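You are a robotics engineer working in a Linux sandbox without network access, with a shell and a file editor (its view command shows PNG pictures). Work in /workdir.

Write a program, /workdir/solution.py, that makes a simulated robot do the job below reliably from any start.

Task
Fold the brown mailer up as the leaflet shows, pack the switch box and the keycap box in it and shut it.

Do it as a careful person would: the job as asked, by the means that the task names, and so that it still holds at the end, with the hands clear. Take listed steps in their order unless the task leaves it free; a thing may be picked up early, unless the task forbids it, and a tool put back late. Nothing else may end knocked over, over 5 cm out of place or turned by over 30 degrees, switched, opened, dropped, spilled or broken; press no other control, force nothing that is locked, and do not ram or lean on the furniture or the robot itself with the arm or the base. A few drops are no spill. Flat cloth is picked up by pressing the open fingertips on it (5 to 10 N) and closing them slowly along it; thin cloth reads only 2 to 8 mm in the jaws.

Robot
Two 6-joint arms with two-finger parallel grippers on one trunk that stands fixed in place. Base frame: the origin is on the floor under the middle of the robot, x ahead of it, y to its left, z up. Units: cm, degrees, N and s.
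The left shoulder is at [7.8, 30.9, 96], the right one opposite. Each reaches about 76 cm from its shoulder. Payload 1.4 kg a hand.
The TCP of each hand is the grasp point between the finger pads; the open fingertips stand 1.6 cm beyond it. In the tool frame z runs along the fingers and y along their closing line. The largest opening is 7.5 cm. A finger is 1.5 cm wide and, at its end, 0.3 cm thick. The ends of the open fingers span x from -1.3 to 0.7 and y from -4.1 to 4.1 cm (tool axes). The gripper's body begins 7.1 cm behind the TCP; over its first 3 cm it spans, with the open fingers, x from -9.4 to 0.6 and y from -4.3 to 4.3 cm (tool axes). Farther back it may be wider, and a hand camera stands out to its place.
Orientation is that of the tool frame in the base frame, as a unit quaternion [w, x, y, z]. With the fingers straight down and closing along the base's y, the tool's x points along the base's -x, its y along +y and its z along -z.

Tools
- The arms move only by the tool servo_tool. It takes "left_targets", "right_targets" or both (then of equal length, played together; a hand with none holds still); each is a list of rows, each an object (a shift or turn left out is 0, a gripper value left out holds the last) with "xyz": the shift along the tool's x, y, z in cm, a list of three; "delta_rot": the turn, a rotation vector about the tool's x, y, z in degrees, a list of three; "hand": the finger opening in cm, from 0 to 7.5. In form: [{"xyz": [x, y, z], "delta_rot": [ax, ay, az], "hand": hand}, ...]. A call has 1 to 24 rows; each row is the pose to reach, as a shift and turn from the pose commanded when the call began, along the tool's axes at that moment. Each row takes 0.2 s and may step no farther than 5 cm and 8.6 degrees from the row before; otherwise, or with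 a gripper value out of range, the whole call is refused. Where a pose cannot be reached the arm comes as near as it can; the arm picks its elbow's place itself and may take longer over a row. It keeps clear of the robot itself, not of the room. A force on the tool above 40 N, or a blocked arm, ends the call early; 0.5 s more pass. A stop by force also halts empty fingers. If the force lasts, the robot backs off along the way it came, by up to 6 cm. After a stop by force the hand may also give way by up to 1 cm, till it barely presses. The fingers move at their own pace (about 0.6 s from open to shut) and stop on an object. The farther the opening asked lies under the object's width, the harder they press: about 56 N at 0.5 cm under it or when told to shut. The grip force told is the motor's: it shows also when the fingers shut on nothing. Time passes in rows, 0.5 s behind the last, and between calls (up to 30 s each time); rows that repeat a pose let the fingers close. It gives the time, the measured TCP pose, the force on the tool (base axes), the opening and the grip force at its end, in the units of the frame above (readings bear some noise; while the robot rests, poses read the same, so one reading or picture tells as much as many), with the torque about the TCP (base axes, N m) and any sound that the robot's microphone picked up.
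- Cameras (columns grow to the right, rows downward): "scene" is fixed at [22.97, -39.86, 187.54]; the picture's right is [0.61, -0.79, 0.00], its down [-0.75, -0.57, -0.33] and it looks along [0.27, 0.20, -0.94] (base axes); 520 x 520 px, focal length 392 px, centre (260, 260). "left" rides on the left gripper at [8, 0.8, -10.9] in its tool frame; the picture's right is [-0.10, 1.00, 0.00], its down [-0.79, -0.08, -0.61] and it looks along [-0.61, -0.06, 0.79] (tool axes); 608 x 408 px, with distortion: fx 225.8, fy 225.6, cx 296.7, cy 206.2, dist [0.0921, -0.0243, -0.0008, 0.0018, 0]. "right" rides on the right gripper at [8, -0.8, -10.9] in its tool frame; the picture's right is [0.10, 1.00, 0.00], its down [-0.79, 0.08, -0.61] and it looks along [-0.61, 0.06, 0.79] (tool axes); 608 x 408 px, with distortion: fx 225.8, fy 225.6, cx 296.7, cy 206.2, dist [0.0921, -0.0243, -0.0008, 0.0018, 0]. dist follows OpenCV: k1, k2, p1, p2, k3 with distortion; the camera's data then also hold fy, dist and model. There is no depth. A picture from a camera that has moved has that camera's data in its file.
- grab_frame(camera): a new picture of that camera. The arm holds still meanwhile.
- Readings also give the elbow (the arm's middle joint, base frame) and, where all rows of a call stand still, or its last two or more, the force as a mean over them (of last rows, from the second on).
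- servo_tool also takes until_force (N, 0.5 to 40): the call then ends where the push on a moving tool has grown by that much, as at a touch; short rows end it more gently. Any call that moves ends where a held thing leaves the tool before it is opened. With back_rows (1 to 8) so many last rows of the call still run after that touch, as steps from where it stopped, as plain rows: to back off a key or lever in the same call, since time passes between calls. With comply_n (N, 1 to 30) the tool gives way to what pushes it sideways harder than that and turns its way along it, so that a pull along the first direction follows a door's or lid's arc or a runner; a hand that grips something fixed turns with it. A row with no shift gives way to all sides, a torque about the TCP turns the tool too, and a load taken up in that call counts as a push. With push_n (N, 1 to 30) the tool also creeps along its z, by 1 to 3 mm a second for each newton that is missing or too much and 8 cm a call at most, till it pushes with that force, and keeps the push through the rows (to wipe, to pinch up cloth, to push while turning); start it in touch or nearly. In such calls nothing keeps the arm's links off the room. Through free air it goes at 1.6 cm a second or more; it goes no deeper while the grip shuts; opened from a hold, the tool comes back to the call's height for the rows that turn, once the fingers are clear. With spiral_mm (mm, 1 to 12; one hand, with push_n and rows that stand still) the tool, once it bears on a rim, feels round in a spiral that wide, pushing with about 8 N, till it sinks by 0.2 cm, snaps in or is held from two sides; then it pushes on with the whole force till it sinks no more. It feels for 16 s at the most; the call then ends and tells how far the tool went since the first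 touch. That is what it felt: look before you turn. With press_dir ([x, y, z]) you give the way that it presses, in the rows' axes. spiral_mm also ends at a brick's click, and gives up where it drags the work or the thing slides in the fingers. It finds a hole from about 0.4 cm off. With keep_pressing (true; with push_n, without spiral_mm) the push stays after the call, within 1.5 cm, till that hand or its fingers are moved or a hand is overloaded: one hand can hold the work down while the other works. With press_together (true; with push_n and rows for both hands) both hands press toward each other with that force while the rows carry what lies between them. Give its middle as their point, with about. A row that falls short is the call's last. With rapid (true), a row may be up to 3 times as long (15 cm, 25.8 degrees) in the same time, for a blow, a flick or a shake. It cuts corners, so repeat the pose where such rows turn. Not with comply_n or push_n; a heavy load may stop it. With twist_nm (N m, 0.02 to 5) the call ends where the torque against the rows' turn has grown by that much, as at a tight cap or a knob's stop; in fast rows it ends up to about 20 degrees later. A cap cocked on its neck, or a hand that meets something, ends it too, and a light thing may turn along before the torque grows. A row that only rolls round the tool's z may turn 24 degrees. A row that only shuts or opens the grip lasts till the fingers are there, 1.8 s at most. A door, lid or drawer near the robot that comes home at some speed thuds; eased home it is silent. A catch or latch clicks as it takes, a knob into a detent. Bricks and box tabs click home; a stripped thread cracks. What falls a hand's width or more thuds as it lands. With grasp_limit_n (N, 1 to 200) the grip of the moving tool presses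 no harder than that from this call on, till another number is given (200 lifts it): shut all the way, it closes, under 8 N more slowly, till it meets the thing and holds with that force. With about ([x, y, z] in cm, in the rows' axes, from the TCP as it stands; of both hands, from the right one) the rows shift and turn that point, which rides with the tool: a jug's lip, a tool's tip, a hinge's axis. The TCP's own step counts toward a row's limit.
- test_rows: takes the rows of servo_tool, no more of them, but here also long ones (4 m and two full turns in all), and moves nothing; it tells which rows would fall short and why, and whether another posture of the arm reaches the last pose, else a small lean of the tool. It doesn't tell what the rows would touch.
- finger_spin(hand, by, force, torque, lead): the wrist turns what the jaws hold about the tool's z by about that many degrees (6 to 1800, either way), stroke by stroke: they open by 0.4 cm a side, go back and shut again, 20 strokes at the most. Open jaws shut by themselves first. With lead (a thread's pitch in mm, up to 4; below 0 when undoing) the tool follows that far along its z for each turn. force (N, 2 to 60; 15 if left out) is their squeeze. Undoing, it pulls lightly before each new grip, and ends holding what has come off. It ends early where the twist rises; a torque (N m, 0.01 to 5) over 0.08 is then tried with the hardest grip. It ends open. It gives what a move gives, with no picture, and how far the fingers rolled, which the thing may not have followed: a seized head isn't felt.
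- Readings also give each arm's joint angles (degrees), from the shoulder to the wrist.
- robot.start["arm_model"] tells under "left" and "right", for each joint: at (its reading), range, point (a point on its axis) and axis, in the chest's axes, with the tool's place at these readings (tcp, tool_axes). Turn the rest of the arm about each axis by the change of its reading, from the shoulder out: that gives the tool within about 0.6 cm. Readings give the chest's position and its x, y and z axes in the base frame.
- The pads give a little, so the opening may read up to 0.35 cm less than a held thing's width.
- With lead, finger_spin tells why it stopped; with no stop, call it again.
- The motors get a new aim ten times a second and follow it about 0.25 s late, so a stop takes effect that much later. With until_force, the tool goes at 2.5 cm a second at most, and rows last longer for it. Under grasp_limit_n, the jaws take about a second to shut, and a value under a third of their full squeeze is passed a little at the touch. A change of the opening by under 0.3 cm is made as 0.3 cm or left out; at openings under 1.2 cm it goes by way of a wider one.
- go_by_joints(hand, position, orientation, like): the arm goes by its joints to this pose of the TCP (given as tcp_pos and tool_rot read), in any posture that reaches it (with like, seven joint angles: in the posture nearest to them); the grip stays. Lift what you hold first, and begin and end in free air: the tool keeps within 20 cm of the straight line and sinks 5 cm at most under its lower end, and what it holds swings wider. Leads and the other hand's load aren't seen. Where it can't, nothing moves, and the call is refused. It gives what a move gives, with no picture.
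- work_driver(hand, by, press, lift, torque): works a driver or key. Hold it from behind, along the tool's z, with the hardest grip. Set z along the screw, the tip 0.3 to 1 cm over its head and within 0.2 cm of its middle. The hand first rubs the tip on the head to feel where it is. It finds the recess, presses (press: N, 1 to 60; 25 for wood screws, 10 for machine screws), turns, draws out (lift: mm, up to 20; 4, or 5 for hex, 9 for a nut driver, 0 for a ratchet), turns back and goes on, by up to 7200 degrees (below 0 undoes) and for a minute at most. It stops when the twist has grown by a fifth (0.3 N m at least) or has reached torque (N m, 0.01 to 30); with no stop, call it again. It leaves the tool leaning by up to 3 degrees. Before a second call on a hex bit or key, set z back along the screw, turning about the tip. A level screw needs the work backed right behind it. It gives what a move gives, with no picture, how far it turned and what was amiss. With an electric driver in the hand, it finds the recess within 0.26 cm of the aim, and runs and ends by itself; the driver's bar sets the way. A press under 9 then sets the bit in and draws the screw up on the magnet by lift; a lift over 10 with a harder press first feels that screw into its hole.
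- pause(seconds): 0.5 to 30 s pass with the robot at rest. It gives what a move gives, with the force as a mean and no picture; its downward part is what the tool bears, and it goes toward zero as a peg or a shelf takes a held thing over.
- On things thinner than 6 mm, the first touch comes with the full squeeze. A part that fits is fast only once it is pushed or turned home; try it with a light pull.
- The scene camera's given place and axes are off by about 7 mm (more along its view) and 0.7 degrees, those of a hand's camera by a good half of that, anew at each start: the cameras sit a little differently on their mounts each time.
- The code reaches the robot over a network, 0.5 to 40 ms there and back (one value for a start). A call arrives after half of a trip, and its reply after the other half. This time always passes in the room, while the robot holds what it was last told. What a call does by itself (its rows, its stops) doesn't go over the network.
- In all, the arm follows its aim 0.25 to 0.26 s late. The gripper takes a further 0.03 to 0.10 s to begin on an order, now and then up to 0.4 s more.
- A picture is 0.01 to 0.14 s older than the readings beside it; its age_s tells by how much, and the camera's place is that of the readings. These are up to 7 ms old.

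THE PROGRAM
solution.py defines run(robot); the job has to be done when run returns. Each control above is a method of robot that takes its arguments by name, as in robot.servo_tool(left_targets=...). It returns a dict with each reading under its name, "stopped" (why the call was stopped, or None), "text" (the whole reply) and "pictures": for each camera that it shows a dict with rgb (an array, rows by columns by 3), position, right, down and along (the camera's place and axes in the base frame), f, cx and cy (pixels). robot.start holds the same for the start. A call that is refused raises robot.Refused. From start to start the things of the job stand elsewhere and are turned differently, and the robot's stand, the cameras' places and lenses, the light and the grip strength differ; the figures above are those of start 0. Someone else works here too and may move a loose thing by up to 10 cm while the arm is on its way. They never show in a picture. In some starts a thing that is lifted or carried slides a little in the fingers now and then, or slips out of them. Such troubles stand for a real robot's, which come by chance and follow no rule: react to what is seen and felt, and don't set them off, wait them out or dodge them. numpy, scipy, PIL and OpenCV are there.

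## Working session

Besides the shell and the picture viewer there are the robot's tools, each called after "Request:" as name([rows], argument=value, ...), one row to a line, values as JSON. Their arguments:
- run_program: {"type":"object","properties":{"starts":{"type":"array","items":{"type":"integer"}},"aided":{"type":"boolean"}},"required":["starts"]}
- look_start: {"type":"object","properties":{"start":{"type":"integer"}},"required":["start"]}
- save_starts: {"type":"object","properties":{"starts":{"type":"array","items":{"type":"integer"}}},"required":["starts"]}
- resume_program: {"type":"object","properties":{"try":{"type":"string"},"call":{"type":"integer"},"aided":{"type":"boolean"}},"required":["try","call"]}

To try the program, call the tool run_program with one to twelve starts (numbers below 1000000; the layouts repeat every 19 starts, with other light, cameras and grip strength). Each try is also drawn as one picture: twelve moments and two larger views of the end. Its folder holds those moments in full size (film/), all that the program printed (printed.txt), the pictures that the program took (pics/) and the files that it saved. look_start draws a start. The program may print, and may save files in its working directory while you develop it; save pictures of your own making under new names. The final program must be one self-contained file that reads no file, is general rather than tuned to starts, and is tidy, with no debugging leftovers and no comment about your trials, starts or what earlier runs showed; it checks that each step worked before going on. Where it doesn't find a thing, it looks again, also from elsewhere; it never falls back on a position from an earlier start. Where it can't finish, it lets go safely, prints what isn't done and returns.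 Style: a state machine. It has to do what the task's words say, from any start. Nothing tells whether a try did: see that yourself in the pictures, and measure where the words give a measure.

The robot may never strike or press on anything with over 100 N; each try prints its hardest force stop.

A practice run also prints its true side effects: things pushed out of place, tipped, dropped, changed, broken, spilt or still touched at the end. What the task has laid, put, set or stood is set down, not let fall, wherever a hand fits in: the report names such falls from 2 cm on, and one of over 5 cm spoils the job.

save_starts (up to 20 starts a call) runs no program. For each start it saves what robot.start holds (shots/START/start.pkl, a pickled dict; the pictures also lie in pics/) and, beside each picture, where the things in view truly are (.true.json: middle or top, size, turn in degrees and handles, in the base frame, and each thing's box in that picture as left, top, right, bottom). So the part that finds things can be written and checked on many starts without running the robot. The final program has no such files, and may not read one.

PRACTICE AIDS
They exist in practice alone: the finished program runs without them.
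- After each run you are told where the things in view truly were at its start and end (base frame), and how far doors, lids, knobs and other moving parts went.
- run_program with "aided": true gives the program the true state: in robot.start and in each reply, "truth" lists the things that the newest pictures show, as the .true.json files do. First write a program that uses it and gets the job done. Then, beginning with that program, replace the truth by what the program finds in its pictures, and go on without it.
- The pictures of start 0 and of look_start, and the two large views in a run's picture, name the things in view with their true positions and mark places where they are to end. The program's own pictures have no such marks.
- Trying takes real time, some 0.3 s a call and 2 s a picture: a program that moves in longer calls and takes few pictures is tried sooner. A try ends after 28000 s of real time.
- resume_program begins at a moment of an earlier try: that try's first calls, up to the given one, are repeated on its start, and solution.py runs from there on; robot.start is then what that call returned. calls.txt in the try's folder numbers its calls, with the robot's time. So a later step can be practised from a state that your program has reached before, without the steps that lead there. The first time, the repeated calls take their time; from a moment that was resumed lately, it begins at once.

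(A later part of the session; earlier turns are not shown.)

```bash
cd /workdir && cat src/b_model.py src/d_hand.py
```

```text
# ---------------------------------------------------------------- the mailer and the boxes

TABLE = 74.0         # height of the table top
BOARD = 0.3          # thickness of the card
MID = BOARD / 2


def whole(half):
    return half + [(u, -v) for u, v in half[::-1] if v]


def cut_blank():
    """The flat blank's panels as name: (parent, point on the crease, direction away from it, outline).

    u runs from the floor's middle toward the lid and v to the left; a name's last sign tells the side.
    """
    panels = {
        "floor": (None, (0, 0), (1, 0), whole([(-5.15, 8.85), (5.15, 8.85)])),
        "front": ("floor", (-5.15, 0), (-1, 0), whole([(-9.9, 0), (-10.2, 0.7), (-10.9, 1), (-10.9, 8.5), (-5.15, 8.5)])),
        "back": ("floor", (5.15, 0), (1, 0), whole([(5.15, 8.5), (11, 8.5)])),
        "lid": ("back", (11, 0), (1, 0), whole([(11, 7.75), (20.93, 7.75)])),
        "flap": ("lid", (20.93, 0), (1, 0), whole([(20.93, 7.3), (24.5, 7.2), (25.6, 6.7), (26.05, 5.7)])),
    }
    ear = [(5.5, 8.5), (5.5, 13), (5.8, 13.3), (9.2, 13.3), (10.75, 11), (10.75, 8.5)]
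    wing = [(11.2, 7.75), (11.9, 9.6), (13.5, 11.3), (15.8, 12.65), (18.3, 12.65), (20.2, 7.75)]
    for s, tag in ((1, "+"), (-1, "-")):
        for name, parent, crease, outline in (
                ("front_ear", "front", 8.5, [(-u, v) for u, v in ear]),
                ("back_ear", "back", 8.5, ear),
                ("wing", "lid", 7.75, wing),
                ("outer", "floor", 8.85, [(-5.15, 8.85), (-5.15, 14.62), (5.15, 14.62), (5.15, 8.85)]),
                ("top", "outer" + tag, 14.62, [(-4.8, 14.62), (-4.8, 15.32), (4.8, 15.32), (4.8, 14.62)]),
                ("inner", "top" + tag, 15.32, [(-4.75, 15.32), (-4.75, 20.95), (4.75, 20.95), (4.75, 15.32)])):
            panels[name + tag] = (parent, (0, s * crease), (0, s), [(u, s * v) for u, v in outline])
    return panels


PANELS = cut_blank()
NAMES = list(PANELS)
CREASES = NAMES[1:]


def lineage(name):
    """The creases that carry a panel."""
    return [] if name == "floor" else [name] + lineage(PANELS[name][0])


def panel_raster():
    """The flat blank at ten cells to the cm, each cell holding its panel's number."""
    raster = np.full((600, 600), -1, np.int32)
    for k, name in enumerate(NAMES):
        cv2.fillPoly(raster, [np.int32(np.round(np.array(PANELS[name][3])[:, ::-1] * 10 + 300))], k)
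    return raster


RASTER = panel_raster()


def panel_at(uv):
    cell = np.clip(uv * 10 + 300.5, 0, 599).astype(int)
    return RASTER[cell[..., 0], cell[..., 1]]


def rim_samples():
    """Points along the panels' outlines: place, outward normal, panel, and the crease they lie on (or -1)."""
    rows = []
    for k, name in enumerate(NAMES):
        outline = np.array(PANELS[name][3], float)
        for a, b in zip(outline, np.roll(outline, -1, 0)):
            count, d = int(np.linalg.norm(b - a) / 0.5), unit(b - a)
            n = vec(d[1], -d[0]) * (1 if panel_at((a + b) / 2 + 0.2 * vec(-d[1], d[0])) == k else -1)
            for i in range(count if count > 1 else 0):
                p = a + (b - a) * (i + 0.5) / count
                other = panel_at(p + 0.16 * n)
                joined = other >= 0 and (PANELS[name][0] == NAMES[other] or PANELS[NAMES[other]][0] == name)
                rows.append((*p, *n, k, max(k, other) if joined else -1))
    rows = np.array(rows)
    return rows[:, :2], rows[:, 2:4], rows[:, 4].astype(int), rows[:, 5].astype(int)


RIM, RIM_NORMAL, RIM_PANEL, RIM_CREASE = rim_samples()


class Mailer:
    """Where the mailer's floor lies, and how far each crease is folded."""

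    def __init__(self, x, y, yaw):
        self.pose = vec(x, y, yaw)
        self.fold = dict.fromkeys(CREASES, 0.0)
        self.doubt = {}                  # how far off the angle of each crease that has been worked may be

    def frames(self, **fold):
        """For each panel the turn and shift that take it from the flat blank to its place, in the floor's axes."""
        frames = {"floor": (np.eye(3), np.zeros(3))}
        for name in CREASES:
            parent, pivot, away, _ = PANELS[name]
            R, t = frames[parent]
            r = exp_rot(np.radians(fold.get(name, self.fold[name])) * vec(away[1], -away[0], 0))
            pivot = vec(*pivot, MID)
            frames[name] = (R @ r, t + R @ (pivot - r @ pivot))
        return frames

    def place(self):
        return rot(UP, self.pose[2]), vec(*self.pose[:2], TABLE)

    def placed(self):
        """The panels' turns and the shifts of their middle planes, in the base frame."""
        R0, t0 = self.place()
        R, t = map(np.array, zip(*self.frames().values()))
        return R0 @ R, (t + MID * R[:, :, 2]) @ R0.T + t0

    def polygons(self):
        return [np.array(PANELS[name][3]) @ R[:, :2].T + t for name, R, t in zip(NAMES, *self.placed())]


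class Box:
    """One of the things to pack; pose is its middle and the heading of its length."""

    HEIGHT = 1.7

    def __init__(self, name, length, width, colour):
        self.name, self.length, self.width, self.colour = name, length, width, colour
        self.pose, self.base, self.packed = None, TABLE, False

    def corners(self, pose):
        along, across = self.length / 2 * heading(pose[2]), self.width / 2 * heading(pose[2] + 90)
        return np.array([vec(*pose[:2], self.base + z) + a * along + b * across
                         for z in (0, self.HEIGHT) for a, b in ((1, 1), (1, -1), (-1, -1), (-1, 1))])


# ---------------------------------------------------------------- hands at work on the mailer

U, V = vec(1, 0, 0), vec(0, 1, 0)


class Setback(Exception):
    """A step didn't work; the hands are to let go and take stock."""


def polar(deg):
    return np.cos(np.radians(deg)), np.sin(np.radians(deg))


def slant(inward, forward):
    """Tool axes with the jaws closing across v, the fingers swung toward the mailer's middle and toward its lid."""
    return rot(U, -inward) @ lean(0, forward, 0)


def crosswise(inward):
    """Tool axes with the jaws closing along u and the fingers swung toward the mailer's middle."""
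    return lean(-90, inward, -90)


def by_finger(p, R, gap, finger, force=(0, 0, 0)):
    """The aim that puts the pad of one finger (+1 or -1 along the tool's y) at p."""
    return Aim(np.asarray(p) - finger * gap / 2 * R[:, 1], R, gap, force)


def backed(aim, distance):
    return Aim(aim.p - distance * aim.R[:, 2], aim.R, aim.grip)


def gripping(aim, grip, rows=4):
    """Rows that stand still while the jaws move."""
    return [Aim(aim.p, aim.R, grip, aim.force)] * rows


class Hand:
    """One hand, with aims in the mailer's frame as seen from its own side: for the right hand v is mirrored."""

    def __init__(self, name, rig, mailer):
        self.name, self.rig, self.arm, self.mailer = name, rig, rig.arms[name], mailer
        self.sign = 1 if name == "left" else -1
        self.mirror = np.diag([1.0, self.sign, 1.0])
        self.latched = False             # whether the side wall on this hand's side is locked
        self.holding = False             # whether the hand has stayed on the mailer

    def mirrored(self, aim):
        m = self.mirror
        return Aim(m @ aim.p, m @ aim.R @ m, aim.grip, m @ aim.force)

    def world(self, aim):
        (R, t), aim = self.mailer.place(), self.mirrored(aim)
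        return Aim(R @ aim.p + t, R @ aim.R, aim.grip, R @ aim.force)

    def local(self, aim):
        R, t = self.mailer.place()
        return self.mirrored(Aim(R.T @ (aim.p - t), R.T @ aim.R, aim.grip, R.T @ aim.force))

    def here(self):
        return self.local(self.arm.goal)

    def travel(self, *aims, speed=18.0, settle=False):
        """Move through aims given in the base frame."""
        self.rig.move({self.name: list(aims)}, speed)
        if settle:
            self.rig.settle([self.name])

    def go(self, *aims, **options):
        self.travel(*map(self.world, aims), **options)

    def knead(self, *aims, **options):
        """Like go, for moves in which the card may give way in the jaws."""
        for _ in range(3):
            try:
                return self.go(*aims, **options)
            except Slipped:
                aims = aims[-1:] * 3

    def push(self, *aims, speed=4.0, tries=1):
        """Move against resistance, and push harder where the hand falls short."""
        self.go(*aims, speed=speed)
        for _ in range(tries):
            if np.linalg.norm(self.arm.miss()) > 0.25:
                self.arm.strain(6)
                self.travel(self.arm.goal)

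    def relax(self):
        self.arm.effort = np.zeros(6)

    def crease(self, name):
        return name if name in PANELS else name + ("+" if self.sign > 0 else "-")

    def angle(self, name):
        return self.mailer.fold[self.crease(name)]

    def expect(self, doubt, **fold):
        """Note the angles that creases should have now, give or take doubt."""
        for name, angle in fold.items():
            self.mailer.fold[self.crease(name)], self.mailer.doubt[self.crease(name)] = angle, doubt

    def on(self, panel, u, v, w=0.0, **fold):
        """Where a point of the flat blank gets to, with some creases at other angles than now."""
        R, t = self.mailer.frames(**{self.crease(name): angle for name, angle in fold.items()})[self.crease(panel)]
        return self.mirror @ (R @ self.mirror @ vec(u, v, w) + t)

    def natural(self, p):
        """The tool axes that come easiest to the arm at a point on the table."""
        x, y = p[0] - 8, p[1] - 31 * self.sign
        toward = np.degrees(np.arctan2(y, x))
        return lean(toward, np.interp(np.hypot(x, y), [36, 44, 66], [0, 8, 54]), toward)

    def reaches(self, aim):
        """Whether the arm gets to an aim in the base frame with room to spare in its joints."""
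        return self.arm.ik(aim.p, aim.R, self.arm.q, np.radians(10))[1] < 0.3
```

```bash
cd /workdir && cat src/c_vision.py
```

```text
# ---------------------------------------------------------------- pictures

FINGER = np.array([(x, y, -h) for h, far, thick in ((-0.3, -0.9, 0.4), (2.5, -2.9, 0.9), (5.2, -5.6, 1.9), (7, -9.6, 2.7), (8, -9.6, 2.7))
                   for x in (far, 0.9) for y in (-0.2, thick)])
HAND_BLOCKS = [np.array([(x, y, z) for x in xs for y in ys for z in zs], float) for xs, ys, zs in (
    ((-9.8, 1.0), (-4.9, 4.9), (-10.8, -7.6)), ((-8.5, -0.5), (-4, 4), (-25, -10.5)), ((0, 9.8), (-2.2, 2.2), (-14.5, -11)))]
WIDE = (30, 25, 20, 14, 10, 7, 5, 4, 3)       # how far edges are sought, in pixels, round by round
CELLS = np.dstack([*np.meshgrid(np.arange(100.0), np.arange(-60, 61.0), indexing="ij"), np.full((100, 121), TABLE)])


def climb(score, x, steps, halvings):
    """A local best of score, by steps along each axis that halve when none gains."""
    x, best = np.array(x, float), score(x)
    for scale in 0.5 ** np.arange(halvings + 1):
        for _ in range(12):
            value, k = max((score(x + d), k) for k, d in enumerate(scale * np.vstack([steps, -steps])))
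            if value <= best:
                break
            best, x = value, x + scale * np.vstack([steps, -steps])[k]
    return best, x


class View:
    """A hand camera's picture, undistorted and turned into colour maps, with the camera's pose."""

    def __init__(self, eye, picture, arms):
        self.eye, self.f, self.centre = eye, picture["f"], vec(picture["cx"], picture["cy"])
        self.q = eye.joints(picture)
        self.R, self.t, _ = eye.pose(self.q)
        lens = np.array([[self.f, 0, self.centre[0]], [0, picture.get("fy", self.f), self.centre[1]], [0, 0, 1]])
        plain = lens.copy()
        plain[1, 1] = self.f
        self.shape = picture["rgb"].shape[:2]
        warp = cv2.initUndistortRectifyMap(lens, np.array(picture.get("dist", np.zeros(5)), float), None, plain,
                                           self.shape[::-1], cv2.CV_32FC1)
        rgb = cv2.remap(np.float32(picture["rgb"]), *warp, cv2.INTER_LINEAR, borderMode=cv2.BORDER_REPLICATE)
        known = (warp[0] > 1) & (warp[0] < self.shape[1] - 2) & (warp[1] > 1) & (warp[1] < self.shape[0] - 2)
        self.open = known = known & ~self.robot_mask(arms)
        log = np.log(cv2.GaussianBlur(rgb, (0, 0), 0.8) + 6)
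        tint = np.dstack([log[..., 0] - log[..., 1], log[..., 1] - log[..., 2]])
        self.light = log[..., 1] - np.percentile(log[known, 1], 75)
        if eye.grey is None:
            eye.grey = self.table_tint(tint, known)
        self.red, self.yellow = np.float32(tint - eye.grey).transpose(2, 0, 1)
        self.brown = 1.7 * self.red + 2.56 * self.yellow             # 0 on the table, 1 on the card
        other = np.abs(0.83 * self.red - 0.55 * self.yellow) > 0.11 + 0.04 * np.abs(self.brown)
        self.known = known & ((self.light > -0.9) | (self.brown > 0.6) | other)
        self.card = np.float32(np.where(other | (self.brown > 3), 0, np.clip(self.brown, 0, 1)))
        self.table = (np.abs(self.brown) < 0.4) & ~other & (self.light > -0.6)
        self.layers = np.dstack([self.card, self.light, self.known]).astype(np.float32)
        self.votes = np.clip(4 * self.card - 2.4, -1, 1) * self.known
        rows, columns = np.indices(self.shape)
        ground = self.on_plane(np.dstack([columns, rows]), TABLE)
        self.votes[(ground[..., 0] < 33) & (self.votes > 0)] = 0         # the wooden floor is as brown as the card
        self.votes = np.float32(self.votes[::2, ::2])

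    def project(self, points):
        c = (points - self.t) @ self.R
        return self.centre + self.f * c[..., :2] / np.maximum(c[..., 2:], np.maximum(0.5, 0.1 * np.abs(c[..., :2]).max(-1, keepdims=True)))

    def on_plane(self, pixels, z):
        """Where the pixels' rays meet a level plane; rays that don't, end far off."""
        rays = np.concatenate([(pixels - self.centre) / self.f, np.ones_like(pixels[..., :1])], -1) @ self.R.T
        return self.t + rays * (z - self.t[2]) / np.minimum(rays[..., 2:], -0.01)

    def sample(self, image, points):
        """The image at the points (an array of rows); 0 outside it."""
        pixels = np.float32(self.project(points))
        return cv2.remap(np.float32(image), pixels[..., 0], pixels[..., 1], cv2.INTER_LINEAR)

    def hull(self, points, mask=None):
        mask = np.zeros(self.shape, np.uint8) if mask is None else mask
        if ((points - self.t) @ self.R[:, 2]).max() > 1:
            cv2.fillConvexPoly(mask, cv2.convexHull(np.int32(np.round(8 * self.project(points)))), 1, shift=3)
        return mask

    def robot_mask(self, arms):
        mask = np.zeros(self.shape, np.uint8)
        for arm in arms.values():
            own = arm is self.eye.arm
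            tip = arm.pose()
            for part in [(FINGER + (0, arm.gap / 2, 0)) * (1, s, 1) for s in (1, -1)] + HAND_BLOCKS[:1 if own else 3]:
                self.hull(part @ tip.R.T + tip.p, mask)
        return cv2.dilate(mask, np.ones((7, 7), np.uint8)) > 0

    def table_tint(self, tint, known):
        """The colour of the bare table, taken as the greyest third of what lies around the work."""
        grid = np.dstack(np.meshgrid(np.arange(34, 72.0), np.arange(-24, 36.0), [TABLE]))
        tints = self.sample(tint, grid)[self.sample(known & (self.light > -0.6), grid) > 0.99]
        order = np.argsort(tints.sum(1))
        return np.median(tints[order[len(order) // 10:len(order) // 3]], 0)

    def coloured(self, colour):
        if colour == "yellow":
            return self.open & (self.yellow > 0.65) & (self.red < 0.35 * self.yellow) & (self.red > -0.1)
        return self.open & (self.yellow < -0.16) & (self.red > 0.04)

    def overlap(self, polygons):
        """How much more card than other things the polygons cover."""
        mask = np.zeros(self.votes.shape, np.uint8)
        for polygon in polygons:
            cv2.fillPoly(mask, [np.int32(4 * self.project(polygon))], 1, shift=3)
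        return cv2.mean(self.votes, mask)[0] * cv2.countNonZero(mask)


class Eye:
    """A hand's camera and how it truly sits on the hand."""

    def __init__(self, arm, picture):
        self.arm, self.grey, self.error = arm, None, np.zeros(6)
        p, R, _ = arm.fk(arm.q)
        self.mount = R.T @ self.axes(picture), R.T @ (picture["position"] - p)

    @staticmethod
    def axes(picture):
        return square(np.column_stack([picture["right"], picture["down"], picture["along"]]))

    def joints(self, picture):
        R = self.axes(picture) @ self.mount[0].T
        return self.arm.ik(picture["position"] - R @ self.mount[1], R, self.arm.q, -0.05)[0]

    def pose(self, q):
        """The camera's axes and place, and how they change with the joints' offsets and the mount's error."""
        p, R, J = self.arm.fk(q + self.arm.offset)
        t = p + R @ (self.mount[1] + self.error[:3])
        J[:3] += np.cross(J[3:].T, t - p).T
        return R @ exp_rot(self.error[3:]) @ self.mount[0], t, np.hstack([J, np.kron(np.eye(2), R)])


def first_hit(R, t, eye, points):
    """How far the rays from the eye through the points go till they meet a panel."""
    origin = np.einsum("kji,kj->ki", R, eye - t)
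    rays = points - eye
    rays = (rays / np.linalg.norm(rays, axis=1, keepdims=True)) @ R
    depth = -origin[:, 2:] / np.where(np.abs(rays[..., 2]) < 1e-6, 1e-6, rays[..., 2])
    hit = panel_at(origin[:, None, :2] + depth[..., None] * rays[..., :2]) == np.arange(len(R))[:, None]
    return np.where(hit & (depth > 0), depth, np.inf).min(0)


class Edges:
    """The mailer's edges as a view should show them, matched with the edges that it does show."""

    def __init__(self, mailer, view, reach):
        R, t = mailer.placed()
        facing = np.sign(np.einsum("ki,ki->k", R[:, :, 2], view.t - t))
        points = np.einsum("nij,nj->ni", R[RIM_PANEL], np.c_[RIM, MID * facing[RIM_PANEL]]) + t[RIM_PANEL]
        outward = np.einsum("nij,nj->ni", R[RIM_PANEL, :, :2], RIM_NORMAL)
        along = np.cross(R[RIM_PANEL, :, 2], outward)
        distance = np.linalg.norm(points - view.t, axis=1)
        ray = (points - view.t) / distance[:, None]
        side = np.cross(along, ray)
        length = np.linalg.norm(side, axis=1) + 1e-6
        side *= (np.sign(np.einsum("ni,ni->n", side, outward)) / length)[:, None]
        bend = np.abs([90] + list(mailer.fold.values()) + [90])[RIM_CREASE]
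        keep = (view.sample(view.known, points[None])[0] > 0) & (bend > 20)
        keep &= first_hit(R, t, view.t, points) > distance - np.where(RIM_CREASE < 0, 0.05, 0.3)
        self.weight = np.minimum(1, 0.5 * length * view.f / distance / 4)[keep]
        self.points, self.side, self.distance, self.panel = points[keep], side[keep], distance[keep], RIM_PANEL[keep]
        self.outline = np.isinf(first_hit(R, t, view.t, self.points + 0.5 * self.side))
        dark_cut = ((RIM_CREASE < 0) & (np.einsum("ni,ni->n", outward, ray) < -0.25))[keep]
        self.offset, self.strength, self.clear = np.zeros((3, len(self.points)))
        if keep.any():
            self.match(view, reach, dark_cut)

    def match(self, view, reach, dark_cut):
        """Find the best step in the picture across each edge, within reach pixels."""
        steps = np.arange(-int(reach) - 3, int(reach) + 4.0)
        layers = view.sample(view.layers, self.points[:, None] + steps[:, None] * (self.side * self.distance[:, None] / view.f)[:, None])
        card, light, known = layers.transpose(2, 0, 1)
        known = (known[:, :-4] > 0.9) & (known[:, 4:] > 0.9)
        fade, drop = card[:, :-4] - card[:, 4:], light[:, :-4] - light[:, 4:]
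        sharp = light[:, 1:-3] - light[:, 3:-1]
        inner = np.where(dark_cut[:, None], sharp, np.abs(sharp)) * 5 * np.minimum(card[:, :-4], card[:, 4:])
        rim = np.maximum(1.6 * fade + 0.3 * np.minimum(np.abs(drop), 1) * (fade > 0.15), dark_cut[:, None] * 2.5 * sharp * card[:, :-4])
        response = np.where(self.outline[:, None], rim, inner) * known
        steps = steps[2:-2]
        k = 1 + (np.tanh(response) * np.exp(-0.5 * (steps / reach) ** 2))[:, 1:-1].argmax(1)
        a, b, c = (response[np.arange(len(k)), k + i] for i in (-1, 0, 1))
        self.offset = steps[k] + np.clip(0.5 * (a - c) / np.minimum(a - 2 * b + c, -1e-3), -1, 1)
        self.strength, self.clear = np.clip(b, 0, 1), known[:, len(steps) // 2]

    def score(self):
        return self.weight @ (self.strength - 0.35 * self.clear)


class Sight:
    """Finds the mailer and the boxes in the hands' pictures."""

    SPREAD = np.r_[np.radians([1, 1.2, 1.5, 2.5, 2.5, 2.5]), [0.4] * 3, np.radians([0.45] * 3)]    # of a calibration
    SWAY = np.r_[[0.12] * 3, np.radians([0.35] * 3)]                                             # of a camera's pose after it

    def __init__(self, rig):
        self.rig = rig
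        self.eyes = {h: Eye(rig.arms[h], rig.robot.start["pictures"][h]) for h in HANDS}

    def view(self, hand):
        return View(self.eyes[hand], self.rig.robot.grab_frame(camera=hand)["pictures"][hand], self.rig.arms)

    def search(self, mailer, views, xs, ys, yaws):
        """The poses at which the mailer's outline covers the most card, the best first, from a grid of guesses."""
        trial = Mailer(0, 0, 0)
        trial.fold = mailer.fold
        shape = trial.polygons()

        def score(pose):
            R, t = rot(UP, pose[2]), vec(*pose[:2], 0)
            polygons = [p @ R.T + t for p in shape]
            return sum(view.overlap(polygons) for view in views)
        seeds = [max(((x, y, yaw) for x in xs for y in ys), key=score) for yaw in yaws]
        found = sorted((climb(score, seed, np.diag([2.0, 2.0, 8.0]), 2) for seed in seeds), key=lambda f: -f[0])
        poses = []
        for _, pose in found:
            if all(np.abs(wrap(pose - other) / (2, 2, 8)).max() > 1 for other in poses):
                poses.append(pose)
        return poses

    def fit(self, mailer, views, slack, loose, reaches, sway=1.0, learn=False):
        """Draw the mailer's edges onto those seen, moving its pose, its loose creases and the cameras.

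        slack is how far the pose may be off, and loose the same for creases; with learn the hands are calibrated too.
        Gives the share of the outline that was found.
        """
        creases, eyes = list(loose), list(self.eyes.values())
        own, size = 3 + len(creases), 3 + len(creases) + 6 * len(views) + 24 * learn
        spread = np.r_[slack, list(loose.values())]
        state = lambda: np.r_[mailer.pose, [mailer.fold[c] for c in creases]]
        prior = state()
        carried = np.array([[c in lineage(name) for c in creases] for name in NAMES], float).reshape(len(NAMES), -1)
        for reach in reaches:
            H, g = np.zeros((size, size)), np.zeros(size)

            def add(columns, J, error, weight):
                H[np.ix_(columns, columns)] += J.T @ (J * weight[:, None])
                g[columns] += J.T @ (weight * error)
            add(np.arange(own), np.eye(own), prior - state(), spread ** -2.0)
            R, t = mailer.placed()
            found = seen = 0
            for i, view in enumerate(views):
                e, columns = Edges(mailer, view, reach), own + 6 * i + np.arange(6)
                pull = e.side * (view.f / e.distance)[:, None]
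                J = [pull[:, 0], pull[:, 1], np.radians(np.cross(e.points - t[0], pull)[:, 2])]
                for j, crease in enumerate(creases):
                    k, (_, pivot, away, _) = NAMES.index(crease), PANELS[crease]
                    J.append(np.radians(np.cross(e.points - t[k] - R[k, :, :2] @ pivot, pull) @ R[k, :, :2] @ (away[1], -away[0]))
                             * carried[e.panel, j])
                J = np.column_stack(J + [-pull, -np.cross(e.points - view.t, pull)])
                weight = e.weight * (e.strength > 0.3) * e.strength * np.where(e.outline, 1, 0.5)
                weight /= (1 + (e.offset / (0.6 * reach)) ** 2) ** 2 * (4 + (0.4 * view.f / e.distance) ** 2)
                add(np.r_[np.arange(own), columns], J, e.offset, weight)
                found += e.weight @ (e.outline * (e.strength > 0.4) * (np.abs(e.offset) < 1 + 0.25 * view.f / e.distance))
                seen += e.weight @ (e.outline * e.clear)
                axes, place, change = view.eye.pose(view.q)
                J = np.eye(6)
                if learn:
                    J, columns = np.hstack([J, -change]), np.r_[columns, size - 24 + 12 * eyes.index(view.eye) + np.arange(12)]
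                add(columns, J, np.r_[place - view.t, log_rot(axes @ view.R.T)], (sway * self.SWAY) ** -2.0)
            if learn:
                add(np.arange(size - 24, size), np.eye(24), -np.concatenate([np.r_[eye.arm.offset, eye.error] for eye in eyes]),
                    np.tile(self.SPREAD, 2) ** -2.0)
            step = np.linalg.solve(H, g)
            mailer.pose = mailer.pose + step[:3]
            for crease, change in zip(creases, step[3:]):
                mailer.fold[crease] += change
            for view, twist in zip(views, step[own:].reshape(-1, 6)):
                view.t, view.R = view.t + twist[:3], exp_rot(twist[3:]) @ view.R
            if learn:
                for eye, change in zip(eyes, step[-24:].reshape(2, 12)):
                    eye.arm.offset, eye.error = eye.arm.offset + change[:6], eye.error + change[6:]
        self.doubt = dict(zip(["x", "y", "yaw"] + creases, np.sqrt(np.diag(np.linalg.inv(H)))))
        return found / (seen + 10)

    def track(self, mailer, views, slack):
        """Follow the mailer from what is known of it; gives the share of its outline that was found."""
        for view in views:
            view.R, view.t, _ = view.eye.pose(view.q)
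        self.fit(mailer, views, slack, {c: min(s, 8) for c, s in mailer.doubt.items()}, (16, 12, 8, 6))
        for crease in [c for c in CREASES if mailer.doubt.get(c, 0) > 8]:
            self.scan(mailer, views, crease)
        return self.fit(mailer, views, slack, {c: min(s, 8) for c, s in mailer.doubt.items()}, (8, 6, 4, 3, 3))

    def scan(self, mailer, views, crease):
        """Try a crease at the angles that it may have, and keep the one that the pictures bear out."""
        guess, spread = mailer.fold[crease], mailer.doubt[crease]

        def score(angle):
            mailer.fold[crease] = angle
            return sum(Edges(mailer, view, 4).score() for view in views) - ((angle - guess) / spread) ** 2
        mailer.fold[crease] = max(guess + np.arange(-2.5 * spread, 2.5 * spread + 1, 4), key=score)

    def find_box(self, box, views):
        """The box's pose from the patch of its colour that fits its shape best, or None."""
        found = [(0.72, None)]
        for view in views:
            patches = cv2.morphologyEx(np.uint8(view.coloured(box.colour)), cv2.MORPH_OPEN, np.ones((2, 2), np.uint8))
            count, labels = cv2.connectedComponents(cv2.dilate(patches, np.ones((7, 7), np.uint8)))
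            for k in range(1, count):
                pixels = np.argwhere((labels == k) & (patches > 0))[:, ::-1]
                middle = view.on_plane(pixels.mean(0), box.base + box.HEIGHT / 2)
                if len(pixels) < 60 or not (22 < middle[0] < 78 and abs(middle[1]) < 58):
                    continue
                patch = cv2.fillConvexPoly(np.zeros(view.shape, np.uint8), cv2.convexHull(np.int32(pixels)), 1)
                shown = np.uint8(view.open)

                def score(pose):
                    shape = view.hull(box.corners(pose))
                    union = cv2.countNonZero((shape | patch) & shown) + 0.15 * cv2.countNonZero(shape & ~shown)
                    return cv2.countNonZero(shape & patch & shown) / union
                seed = max((vec(*middle[:2], yaw) for yaw in range(0, 180, 20)), key=score)
                found.append(climb(score, seed, np.diag([1.0, 1.0, 10.0]), 3))
        return max(found, key=lambda f: f[0])[1]

    def bare_table(self, views):
        """A map of the cells where the pictures show the table top."""
        votes = sum(view.sample(view.open * (view.table - 0.6 * ~view.table), CELLS) for view in views)
        return votes > 0.3
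```

```bash
cd /workdir && sed -n 1,350p src/e_job.py
```

```text
# ---------------------------------------------------------------- the job

PARK = Aim((33, 35, 96), lean(0, 10, 0), 7.5)
TURN = 43            # the mailer's heading while a hand reaches round its walls


def footprint(polygons, mask=None):
    """The cells of the table map that the polygons cover."""
    mask = np.zeros(CELLS.shape[:2], np.uint8) if mask is None else mask
    for polygon in polygons:
        cv2.fillPoly(mask, [np.int32(8 * (polygon[:, :2] - CELLS[0, 0, :2])[:, ::-1])], 1, shift=3)
    return mask


class Job:
    """The state machine: each state does one step, and what is seen after it decides on the next."""

    TRIES = {"survey": 5, "calibrate": 4, "clear_table": 8, "place": 10, "pack": 8}

    def __init__(self, robot):
        self.robot, self.rig = robot, Rig(robot)
        self.sight, self.mailer = Sight(self.rig), Mailer(45, 0, 0)
        self.left, self.right = self.hands = [Hand(name, self.rig, self.mailer) for name in HANDS]
        self.boxes = [Box("switch box", 9.0, 4.6, "yellow"), Box("keycap box", 8.5, 4.0, "purple")]
        self.views, self.free, self.spot = [], None, None
        self.cleared, self.tries = False, {}
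        self.state = ("survey",)

    def other(self, hand):
        return self.right if hand is self.left else self.left

    # ------------------------------------------------------------ looking

    def look(self, *hands, slack=(1.0, 1.0, 3.0)):
        """Update the mailer from these hands' pictures; gives how far it lay from where it was thought to be."""
        mailer, views = self.mailer, [self.sight.view(hand.name) for hand in hands]
        before, fold = mailer.pose.copy(), dict(mailer.fold)
        best = self.sight.track(mailer, views, slack), mailer.pose, mailer.fold
        if best[0] < 0.65:
            mailer.fold = fold
            grid = (centre + np.arange(-reach, reach + 1, reach / 2) for centre, reach in zip(before, (10, 10, 36)))
            for mailer.pose in self.sight.search(mailer, views, *grid)[:3]:
                mailer.fold = dict(fold)
                best = max(best, (self.sight.track(mailer, views, (3, 3, 8)), mailer.pose, mailer.fold), key=lambda b: b[0])
        if best[0] < 0.5:
            mailer.pose, mailer.fold = before, fold
            raise Setback("the mailer isn't to be seen")
        _, mailer.pose, mailer.fold = best
        return np.abs((mailer.pose - before) / (1, 1, 4)).max()

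    def approach(self, hand, *path):
        """Take a free hand along a path, and look from its end till the mailer is where it is thought to be."""
        for _ in range(3):
            hand.go(*path)
            self.rig.anchor(hand.name)
            path = path[-1:]
            if self.look(hand) < 1.5:
                return
        raise Setback("the mailer doesn't stay where it was seen")

    def park(self, *hands):
        self.rig.move({hand.name: hand.mirrored(PARK) for hand in hands})

    def leave(self, hand):
        """Let go of the mailer and draw the hand back along its fingers."""
        if hand.holding:
            here, hand.holding = hand.here(), False
            here = here.shifted(0, 0 if hand.arm.gap < 0.08 else min(hand.arm.gap + 2.3, 7.5))
            hand.relax()
            hand.knead(here, here, here, backed(here, 1), backed(here, 10), speed=12)

    def survey(self):
        """Find the flat blank."""
        tries = self.tries[self.state]
        spot = Aim((33 + 3 * (tries % 2 == 0), (17, 28, 13)[(tries - 1) % 3], 103), lean(0, 15 + 3 * tries, 0), 7.5)
        self.rig.move({hand.name: hand.mirrored(spot) for hand in self.hands})
        self.views = [self.sight.view(name) for name in HANDS]
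        for pose in self.sight.search(self.mailer, self.views, range(34, 62, 7), range(-28, 29, 7), range(-180, 180, 24))[:3]:
            self.mailer.pose = pose
            for view in self.views:
                view.R, view.t, _ = view.eye.pose(view.q)
            if self.sight.fit(self.mailer, self.views, (5, 5, 10), {}, WIDE, sway=8) > 0.75:
                return ("calibrate",)
        return ("survey",)

    def calibrate(self):
        """Learn where the hands and their cameras truly are, from pictures of the blank in several postures."""
        for hand in self.hands:
            self.park(self.other(hand))
            middle = vec(np.clip(self.mailer.pose[0] + 2, 44, 49), np.clip(hand.sign * self.mailer.pose[1], 0, 12), TABLE)
            for R in (slant(-14, 22), slant(4, 44), slant(42, 8), lean(-90, 36, -85), lean(-20, 14, -40), lean(0, 25, 28)):
                camera = middle - 33 * R @ vec(-0.34, 0, 0.94)
                camera[0] = max(camera[0], 23)
                hand.travel(hand.mirrored(Aim(camera + R @ vec(-8, 0, 12.3), R, 7.5)))
                self.views.append(self.sight.view(hand.name))
                if self.sight.fit(self.mailer, self.views[-1:], (0.01, 0.01, 0.01), {}, WIDE, sway=12) < 0.6:
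                    self.views.pop()
                    break
        self.park(*self.hands)
        found = self.sight.fit(self.mailer, self.views, (2, 2, 4), {}, (4, 3, 3, 2), learn=True)
        sway = max(np.linalg.norm(view.eye.pose(view.q)[1] - view.t) for view in self.views)
        for hand in self.hands:
            hand.arm.resync()
        if len(self.views) < 14 or found < 0.7 or sway > 0.8:
            return ("survey",)
        self.choose_spot()
        return ("clear_table",)

    def choose_spot(self):
        """Map the free table, and choose where the mailer is folded."""
        for box in self.boxes:
            box.pose = self.sight.find_box(box, self.views)
        taken = footprint(self.mailer.polygons() + [box.corners(box.pose)[:4] for box in self.boxes if box.pose is not None])
        free = np.uint8(self.sight.bare_table(self.views)) | cv2.dilate(taken, np.ones((7, 7), np.uint8))
        self.free = cv2.morphologyEx(free, cv2.MORPH_CLOSE, np.ones((5, 5), np.uint8))
        ys = CELLS[0, :, 1]
        blocked = ys[self.free[38:60].mean(0) < 0.6]
        right, left = max(blocked[blocked < -15], default=-60), min(blocked[blocked > 15], default=60)
        self.free[:, (ys <= right) | (ys >= left)] = 0
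        self.spot = vec(46, min(max(0, right + 29), max(left - 32, (left + right) / 2)))
        self.views = []

    # ------------------------------------------------------------ the boxes

    def find_box(self, box, hand):
        """Look for a box from above, first where it was last seen."""
        last = [] if box.pose is None else [(box.pose[0] - 6, hand.sign * box.pose[1], 92), (box.pose[0] - 9, hand.sign * box.pose[1], 101)]
        for x, y, z in last + [(36, 26, 101), (36, 8, 101), (46, 20, 101), (38, 40, 101), (40, -4, 101)]:
            p = vec(min(x, 48), hand.sign * y, z)
            hand.travel(Aim(p, hand.natural(p + (z - TABLE) / 3 * U), 7.5))
            pose = self.sight.find_box(box, [self.sight.view(hand.name)])
            if pose is not None:
                box.pose = pose
                return True
        return False

    @staticmethod
    def box_grip(box, pose, lift=0.0, grip=None, forward=22):
        """The aim, in the base frame, of a hand that holds the box at pose."""
        return Aim((*pose[:2], box.base + 0.85 + lift), lean(pose[2], forward, pose[2]), grip)

    def handy(self, hand, pose):
        """The pose with its heading turned, if need be, to the end that suits the hand's wrist."""
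        toward = np.degrees(np.arctan2(pose[1] - 30 * hand.sign, pose[0] - 6))
        return vec(*pose[:2], toward + (pose[2] - toward + 90) % 180 - 90)

    def pick(self, box, hand):
        """Grip a box across its width and lift it clear of the table."""
        if not self.find_box(box, hand):
            raise Setback(f"the {box.name} isn't to be seen")
        for _ in range(3):
            box.pose = self.handy(hand, box.pose)
            hand.travel(self.box_grip(box, box.pose, 10, 7.5), self.box_grip(box, box.pose, 6, 7.5, 12))
            self.rig.anchor(hand.name)
            before, pose = box.pose, self.sight.find_box(box, [self.sight.view(hand.name)])
            if pose is None:
                raise Setback(f"the {box.name} is gone from under the hand")
            box.pose = vec(*pose[:2], before[2] + (pose[2] - before[2] + 90) % 180 - 90)
            if np.abs((box.pose - before) / (1, 1, 10)).max() < 1.5:
                break
        else:
            raise Setback(f"the {box.name} doesn't stay where it was seen")
        hand.travel(self.box_grip(box, box.pose, 2.5, box.width + 2), settle=True)
        low = self.box_grip(box, box.pose)
        hand.travel(low, speed=6, settle=True)
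        self.rig.move({hand.name: gripping(low, 0, 6)}, grasp_limit_n=20)
        hand.travel(low.shifted(1.0 * UP), speed=5)
        self.check_box(box, hand)

    def check_box(self, box, hand):
        if abs(hand.arm.gap - box.width + 0.1) > 0.45:
            raise Setback(f"the {box.name} isn't in the jaws")

    def set_down(self, box, hand, low):
        """Lower the box till the hand is at low, and let go."""
        hand.travel(low.shifted(1.5 * UP), speed=6, settle=True)
        self.check_box(box, hand)
        hand.travel(low, speed=2, settle=True)
        if hand.arm.miss()[2] < -1:
            raise Setback(f"the {box.name} rests on something")
        self.rig.move({hand.name: gripping(low, box.width + 0.7, 4)}, grasp_limit_n=200)
        hand.travel(low.shifted(3 * UP), low.shifted(8 * UP), speed=10)

    def room(self, box):
        """For each cell of the table, how far it is from all that the folding sweeps and from other things."""
        trial, mask = Mailer(0, 0, 0), np.zeros_like(self.free)
        stops = np.array([self.mailer.pose, self.swung(), (*self.spot, -5), (*self.spot, TURN)])
        for a, b in zip(stops, stops[1:]):
            for trial.pose in np.linspace(a, b, 25):
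                footprint(trial.polygons(), mask)
        footprint([np.array([(-4, -26), (4, -26), (4, 26), (-4, 26)]) + self.spot], mask)
        footprint([other.corners(other.pose)[:4] for other in self.boxes if other is not box and other.pose is not None], mask)
        return cv2.distanceTransform(1 - mask, cv2.DIST_L2, 5), cv2.distanceTransform(self.free, cv2.DIST_L2, 5)

    def clear_table(self):
        """Move a box out of the way of the folding, if one is in it."""
        for box, hand in zip(self.boxes, self.hands):
            if box.pose is None and not self.find_box(box, hand):
                raise Setback(f"the {box.name} isn't to be seen")
            swept, free = self.room(box)

            def margin(pose, distances):
                rim = np.linspace(box.corners(pose)[:4], np.roll(box.corners(pose)[:4], 1, 0), 5)[..., :2] - CELLS[0, 0, :2]
                return cv2.remap(distances, np.float32(rim[..., 1]), np.float32(rim[..., 0]), cv2.INTER_LINEAR).min()
            if margin(box.pose, swept) > 0.8:
                continue
            start = self.handy(hand, box.pose)
            poses = [vec(x, hand.sign * y, start[2] + turn) for x in np.arange(34, 66, 1.5) for y in np.arange(8, 46, 1.5)
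                     for turn in range(-90, 91, 30)]
            poses.sort(key=lambda pose: -min(margin(pose, swept), margin(pose, free) - 0.5, 2.5)
                       + 0.02 * np.linalg.norm((pose - start) / (1, 1, 10)))
            goal = next(pose for pose in poses if hand.reaches(self.box_grip(box, pose, 7, forward=14)))
            self.pick(box, hand)
            goal[2] = box.pose[2] + (goal[2] - box.pose[2] + 90) % 180 - 90
            if not hand.reaches(self.box_grip(box, goal, 7, forward=14)):
                goal[2] -= 180 * np.sign(goal[2] - box.pose[2])
            height = 1.0 if min(margin(pose, free) for pose in np.linspace(box.pose, goal, 12)) > 0.5 else 5.5
            hand.travel(self.box_grip(box, box.pose, height), self.box_grip(box, goal, height), speed=12)
            self.set_down(box, hand, self.box_grip(box, goal, -0.1))
            box.pose = goal
            self.park(hand)
        self.cleared = True

    # ------------------------------------------------------------ placing the blank

    def nudge(self, corners, goal):
        """Slide the blank to goal with fingertips in the corners between its ears and its side panels.

        corners gives for each hand the signs of its corner's u and v.
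        """
        mailer, hands = self.mailer, list(corners)

        def aims(gap, height, down=0.0):
            result, (turned, t) = {}, mailer.place()
            for hand, signs in corners.items():
                signs = vec(*signs, 0)
                p = turned @ (signs * (5.2, 13.3, 0)) + t
                R = hand.natural(p)
                size = np.abs(turned.T @ R[:, :2]) @ (0.6, 0.35)
                result[hand.name] = Aim(p + turned @ (signs * (size + gap)) + (height + size[2]) * UP, R, 0, -down * UP)
            return result
        for _ in range(3):
            self.rig.move(aims(0.8, 10))
            for hand in hands:
                self.rig.anchor(hand.name)
            if self.look(*hands) < 1.5:
                break
        self.rig.move(aims(0.8, 1.2))
        self.rig.settle([hand.name for hand in hands])
        path = [aims(0.8, 0.1, 2)]
        self.rig.move(path[0], 2)
        for mailer.pose in np.linspace(mailer.pose, goal, 9):
            path.append(aims(0.05, 0.1, 2))
            for name, aim in path[-1].items():
                aim.force += 2 * unit(aim.p - path[-2][name].p + 1e-6 * UP)
        self.rig.move({name: [step[name] for step in path[1:]] for name in path[0]}, 5)
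        self.rig.move({name: [aims(0.6, 0.3)[name], aims(1, 10)[name]] for name in path[0]})
        self.look(*hands, slack=(2, 2, 6))

    def swung(self):
        """The pose of a blank that lies crosswise, once a fingertip has swung it round; else its pose as it is."""
        pose = self.mailer.pose
        pose[2] = wrap(pose[2])
        if abs(pose[2]) < 42:
            return pose
        yaw, pivot = np.sign(pose[2]) * max(abs(pose[2]) - 55, 28), vec(5, -10.8 * np.sign(pose[2]), 0)
        return vec(*pose[:2] + ((rot(UP, pose[2]) - rot(UP, yaw)) @ pivot)[:2], yaw)

    def place(self):
        """Bring the blank toward its spot: swing it round with one hand, or slide it between both."""
        pose, goal = self.mailer.pose, self.swung()
        if goal is not pose:
            corner = pose[1] + (rot(UP, pose[2]) @ (-5.2, 13.3 * np.sign(pose[2]), 0))[1]
            hand = self.left if corner + 10 * np.sign(pose[2]) > 0 else self.right
            self.park(self.other(hand))
            return self.nudge({hand: (-1, np.sign(pose[2]))}, goal)
        goal = vec(*self.spot, -5)
        turn = np.radians(goal[2] - pose[2])
        du, dv, _ = rot(UP, -(goal[2] + pose[2]) / 2) @ (goal - pose) + 4.5 * turn * V

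        def least_push(ends):
            twist = (144 * turn - (5.2 * ends[int(dv > 0)] - 4.5) * dv) / 26.6
            return min(ends[0] * (twist - du / 2), -ends[1] * (twist + du / 2))
        ends = max(((1, 1), (1, -1), (-1, 1), (-1, -1)), key=least_push)
        self.nudge({hand: (end, hand.sign) for hand, end in zip(self.hands, ends)}, goal)

    # ------------------------------------------------------------ the front and back walls

    def hold_floor(self, hand, u):
        spot = Aim((u, 4, 0.45), slant(np.interp(hand.sign * self.mailer.pose[2], [-45, 0], [8, 20]), 14 + abs(self.mailer.pose[2]) / 3), 0)
        self.approach(hand, spot.shifted(12 * UP, 0))
        hand.go(spot.shifted(1.5 * UP), settle=True)
        hand.holding = True
        hand.go(spot, spot.shifted(0, force=-12 * UP), speed=2)

    def peel(self, hand, wall, top):
        """Bend an ear up off the table by pressing a fingertip against its end and lifting."""
        u = 7.3 if wall == "back" else -7.3

        def edge(angle, out=0.0, z=0.0, inward=0.0, lift=0.0, down=0.0):
            c, s = polar(angle)
            p = (u, 8.5 + (4.8 + out) * c + MID * s, MID + (4.8 + out) * s - MID * c + z)
            return by_finger(p, slant(8, 5), 4.5, 1, (0, -inward * c - lift * s, lift * c - inward * s - down))
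        self.approach(hand, edge(0, 1, 9))
        hand.go(edge(0, 0.8, 1.2), settle=True)
        hand.go(edge(0, 0.8), edge(0, 0.8, down=1.5), speed=2)
        hand.go(edge(0, inward=1, down=1.5), edge(0, inward=4, down=1.5), speed=1.5)
        hand.go(*(edge(angle, inward=4, lift=min(angle / 15, 1.2)) for angle in (0, 5, 10, 20, 30, 40, 50, top)), speed=4)
        hand.go(edge(top), edge(top, 2, 2), speed=8)
        hand.expect(14, **{wall + "_ear": 24})

    def take_ear(self, hand, wall, u, R, top):
        """Get a finger under an ear, which is peeled up first if it lies flat."""
        under = by_finger((u, 11.2, 0.75), R, 3.3, 1)
        for _ in range(3):
            if hand.angle(wall + "_ear") < 17:
                self.peel(hand, wall, top)
            self.approach(hand, under.shifted(vec(0, 4, 6), 3.3))
            if hand.angle(wall + "_ear") >= 17:
                hand.go(under.shifted(vec(0, 3.5, 0.2)), settle=True)
                hand.go(under, speed=5)
                return
        raise Setback(f"the {wall} ear stays flat")

    def check_pinch(self, hand, what, least=0.1, most=0.45):
        if not least < hand.arm.gap < most:
            raise Setback(f"the jaws read {hand.arm.gap:.2f} cm at {what}")

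    def lift_front(self):
        """Bend the front wall up off the table by its ear."""
        hand = self.left

        def ear(angle, grip=0):
            return Aim(hand.on("front_ear", -7.4, 10.7, MID, front_ear=42, front=angle), rot(V, angle) @ slant(48, 42), grip)
        self.hold_floor(self.right, -3)
        self.take_ear(hand, "front", -7.4, slant(46, 40), 60)
        hand.go(*gripping(ear(0), 0, 5))
        self.check_pinch(hand, "the front ear")
        hand.go(*(ear(angle).shifted(0, 0, -min(angle / 15, 2) * UP) for angle in (15, 30, 45, 58, 68)), speed=4)
        hand.go(ear(50), *gripping(ear(33), 0, 1), *gripping(ear(33), 3, 3), backed(ear(33, 3), 6), speed=8)
        hand.expect(12, front=27, front_ear=24)
        self.leave(self.right)
        self.park(self.right)
        self.look(hand)

    @staticmethod
    def front_grip(angle, grip=0, down=0.0, r=2.2, aside=False):
        """A pinch on the front wall, r from its crease; aside leaves room for the other hand."""
```

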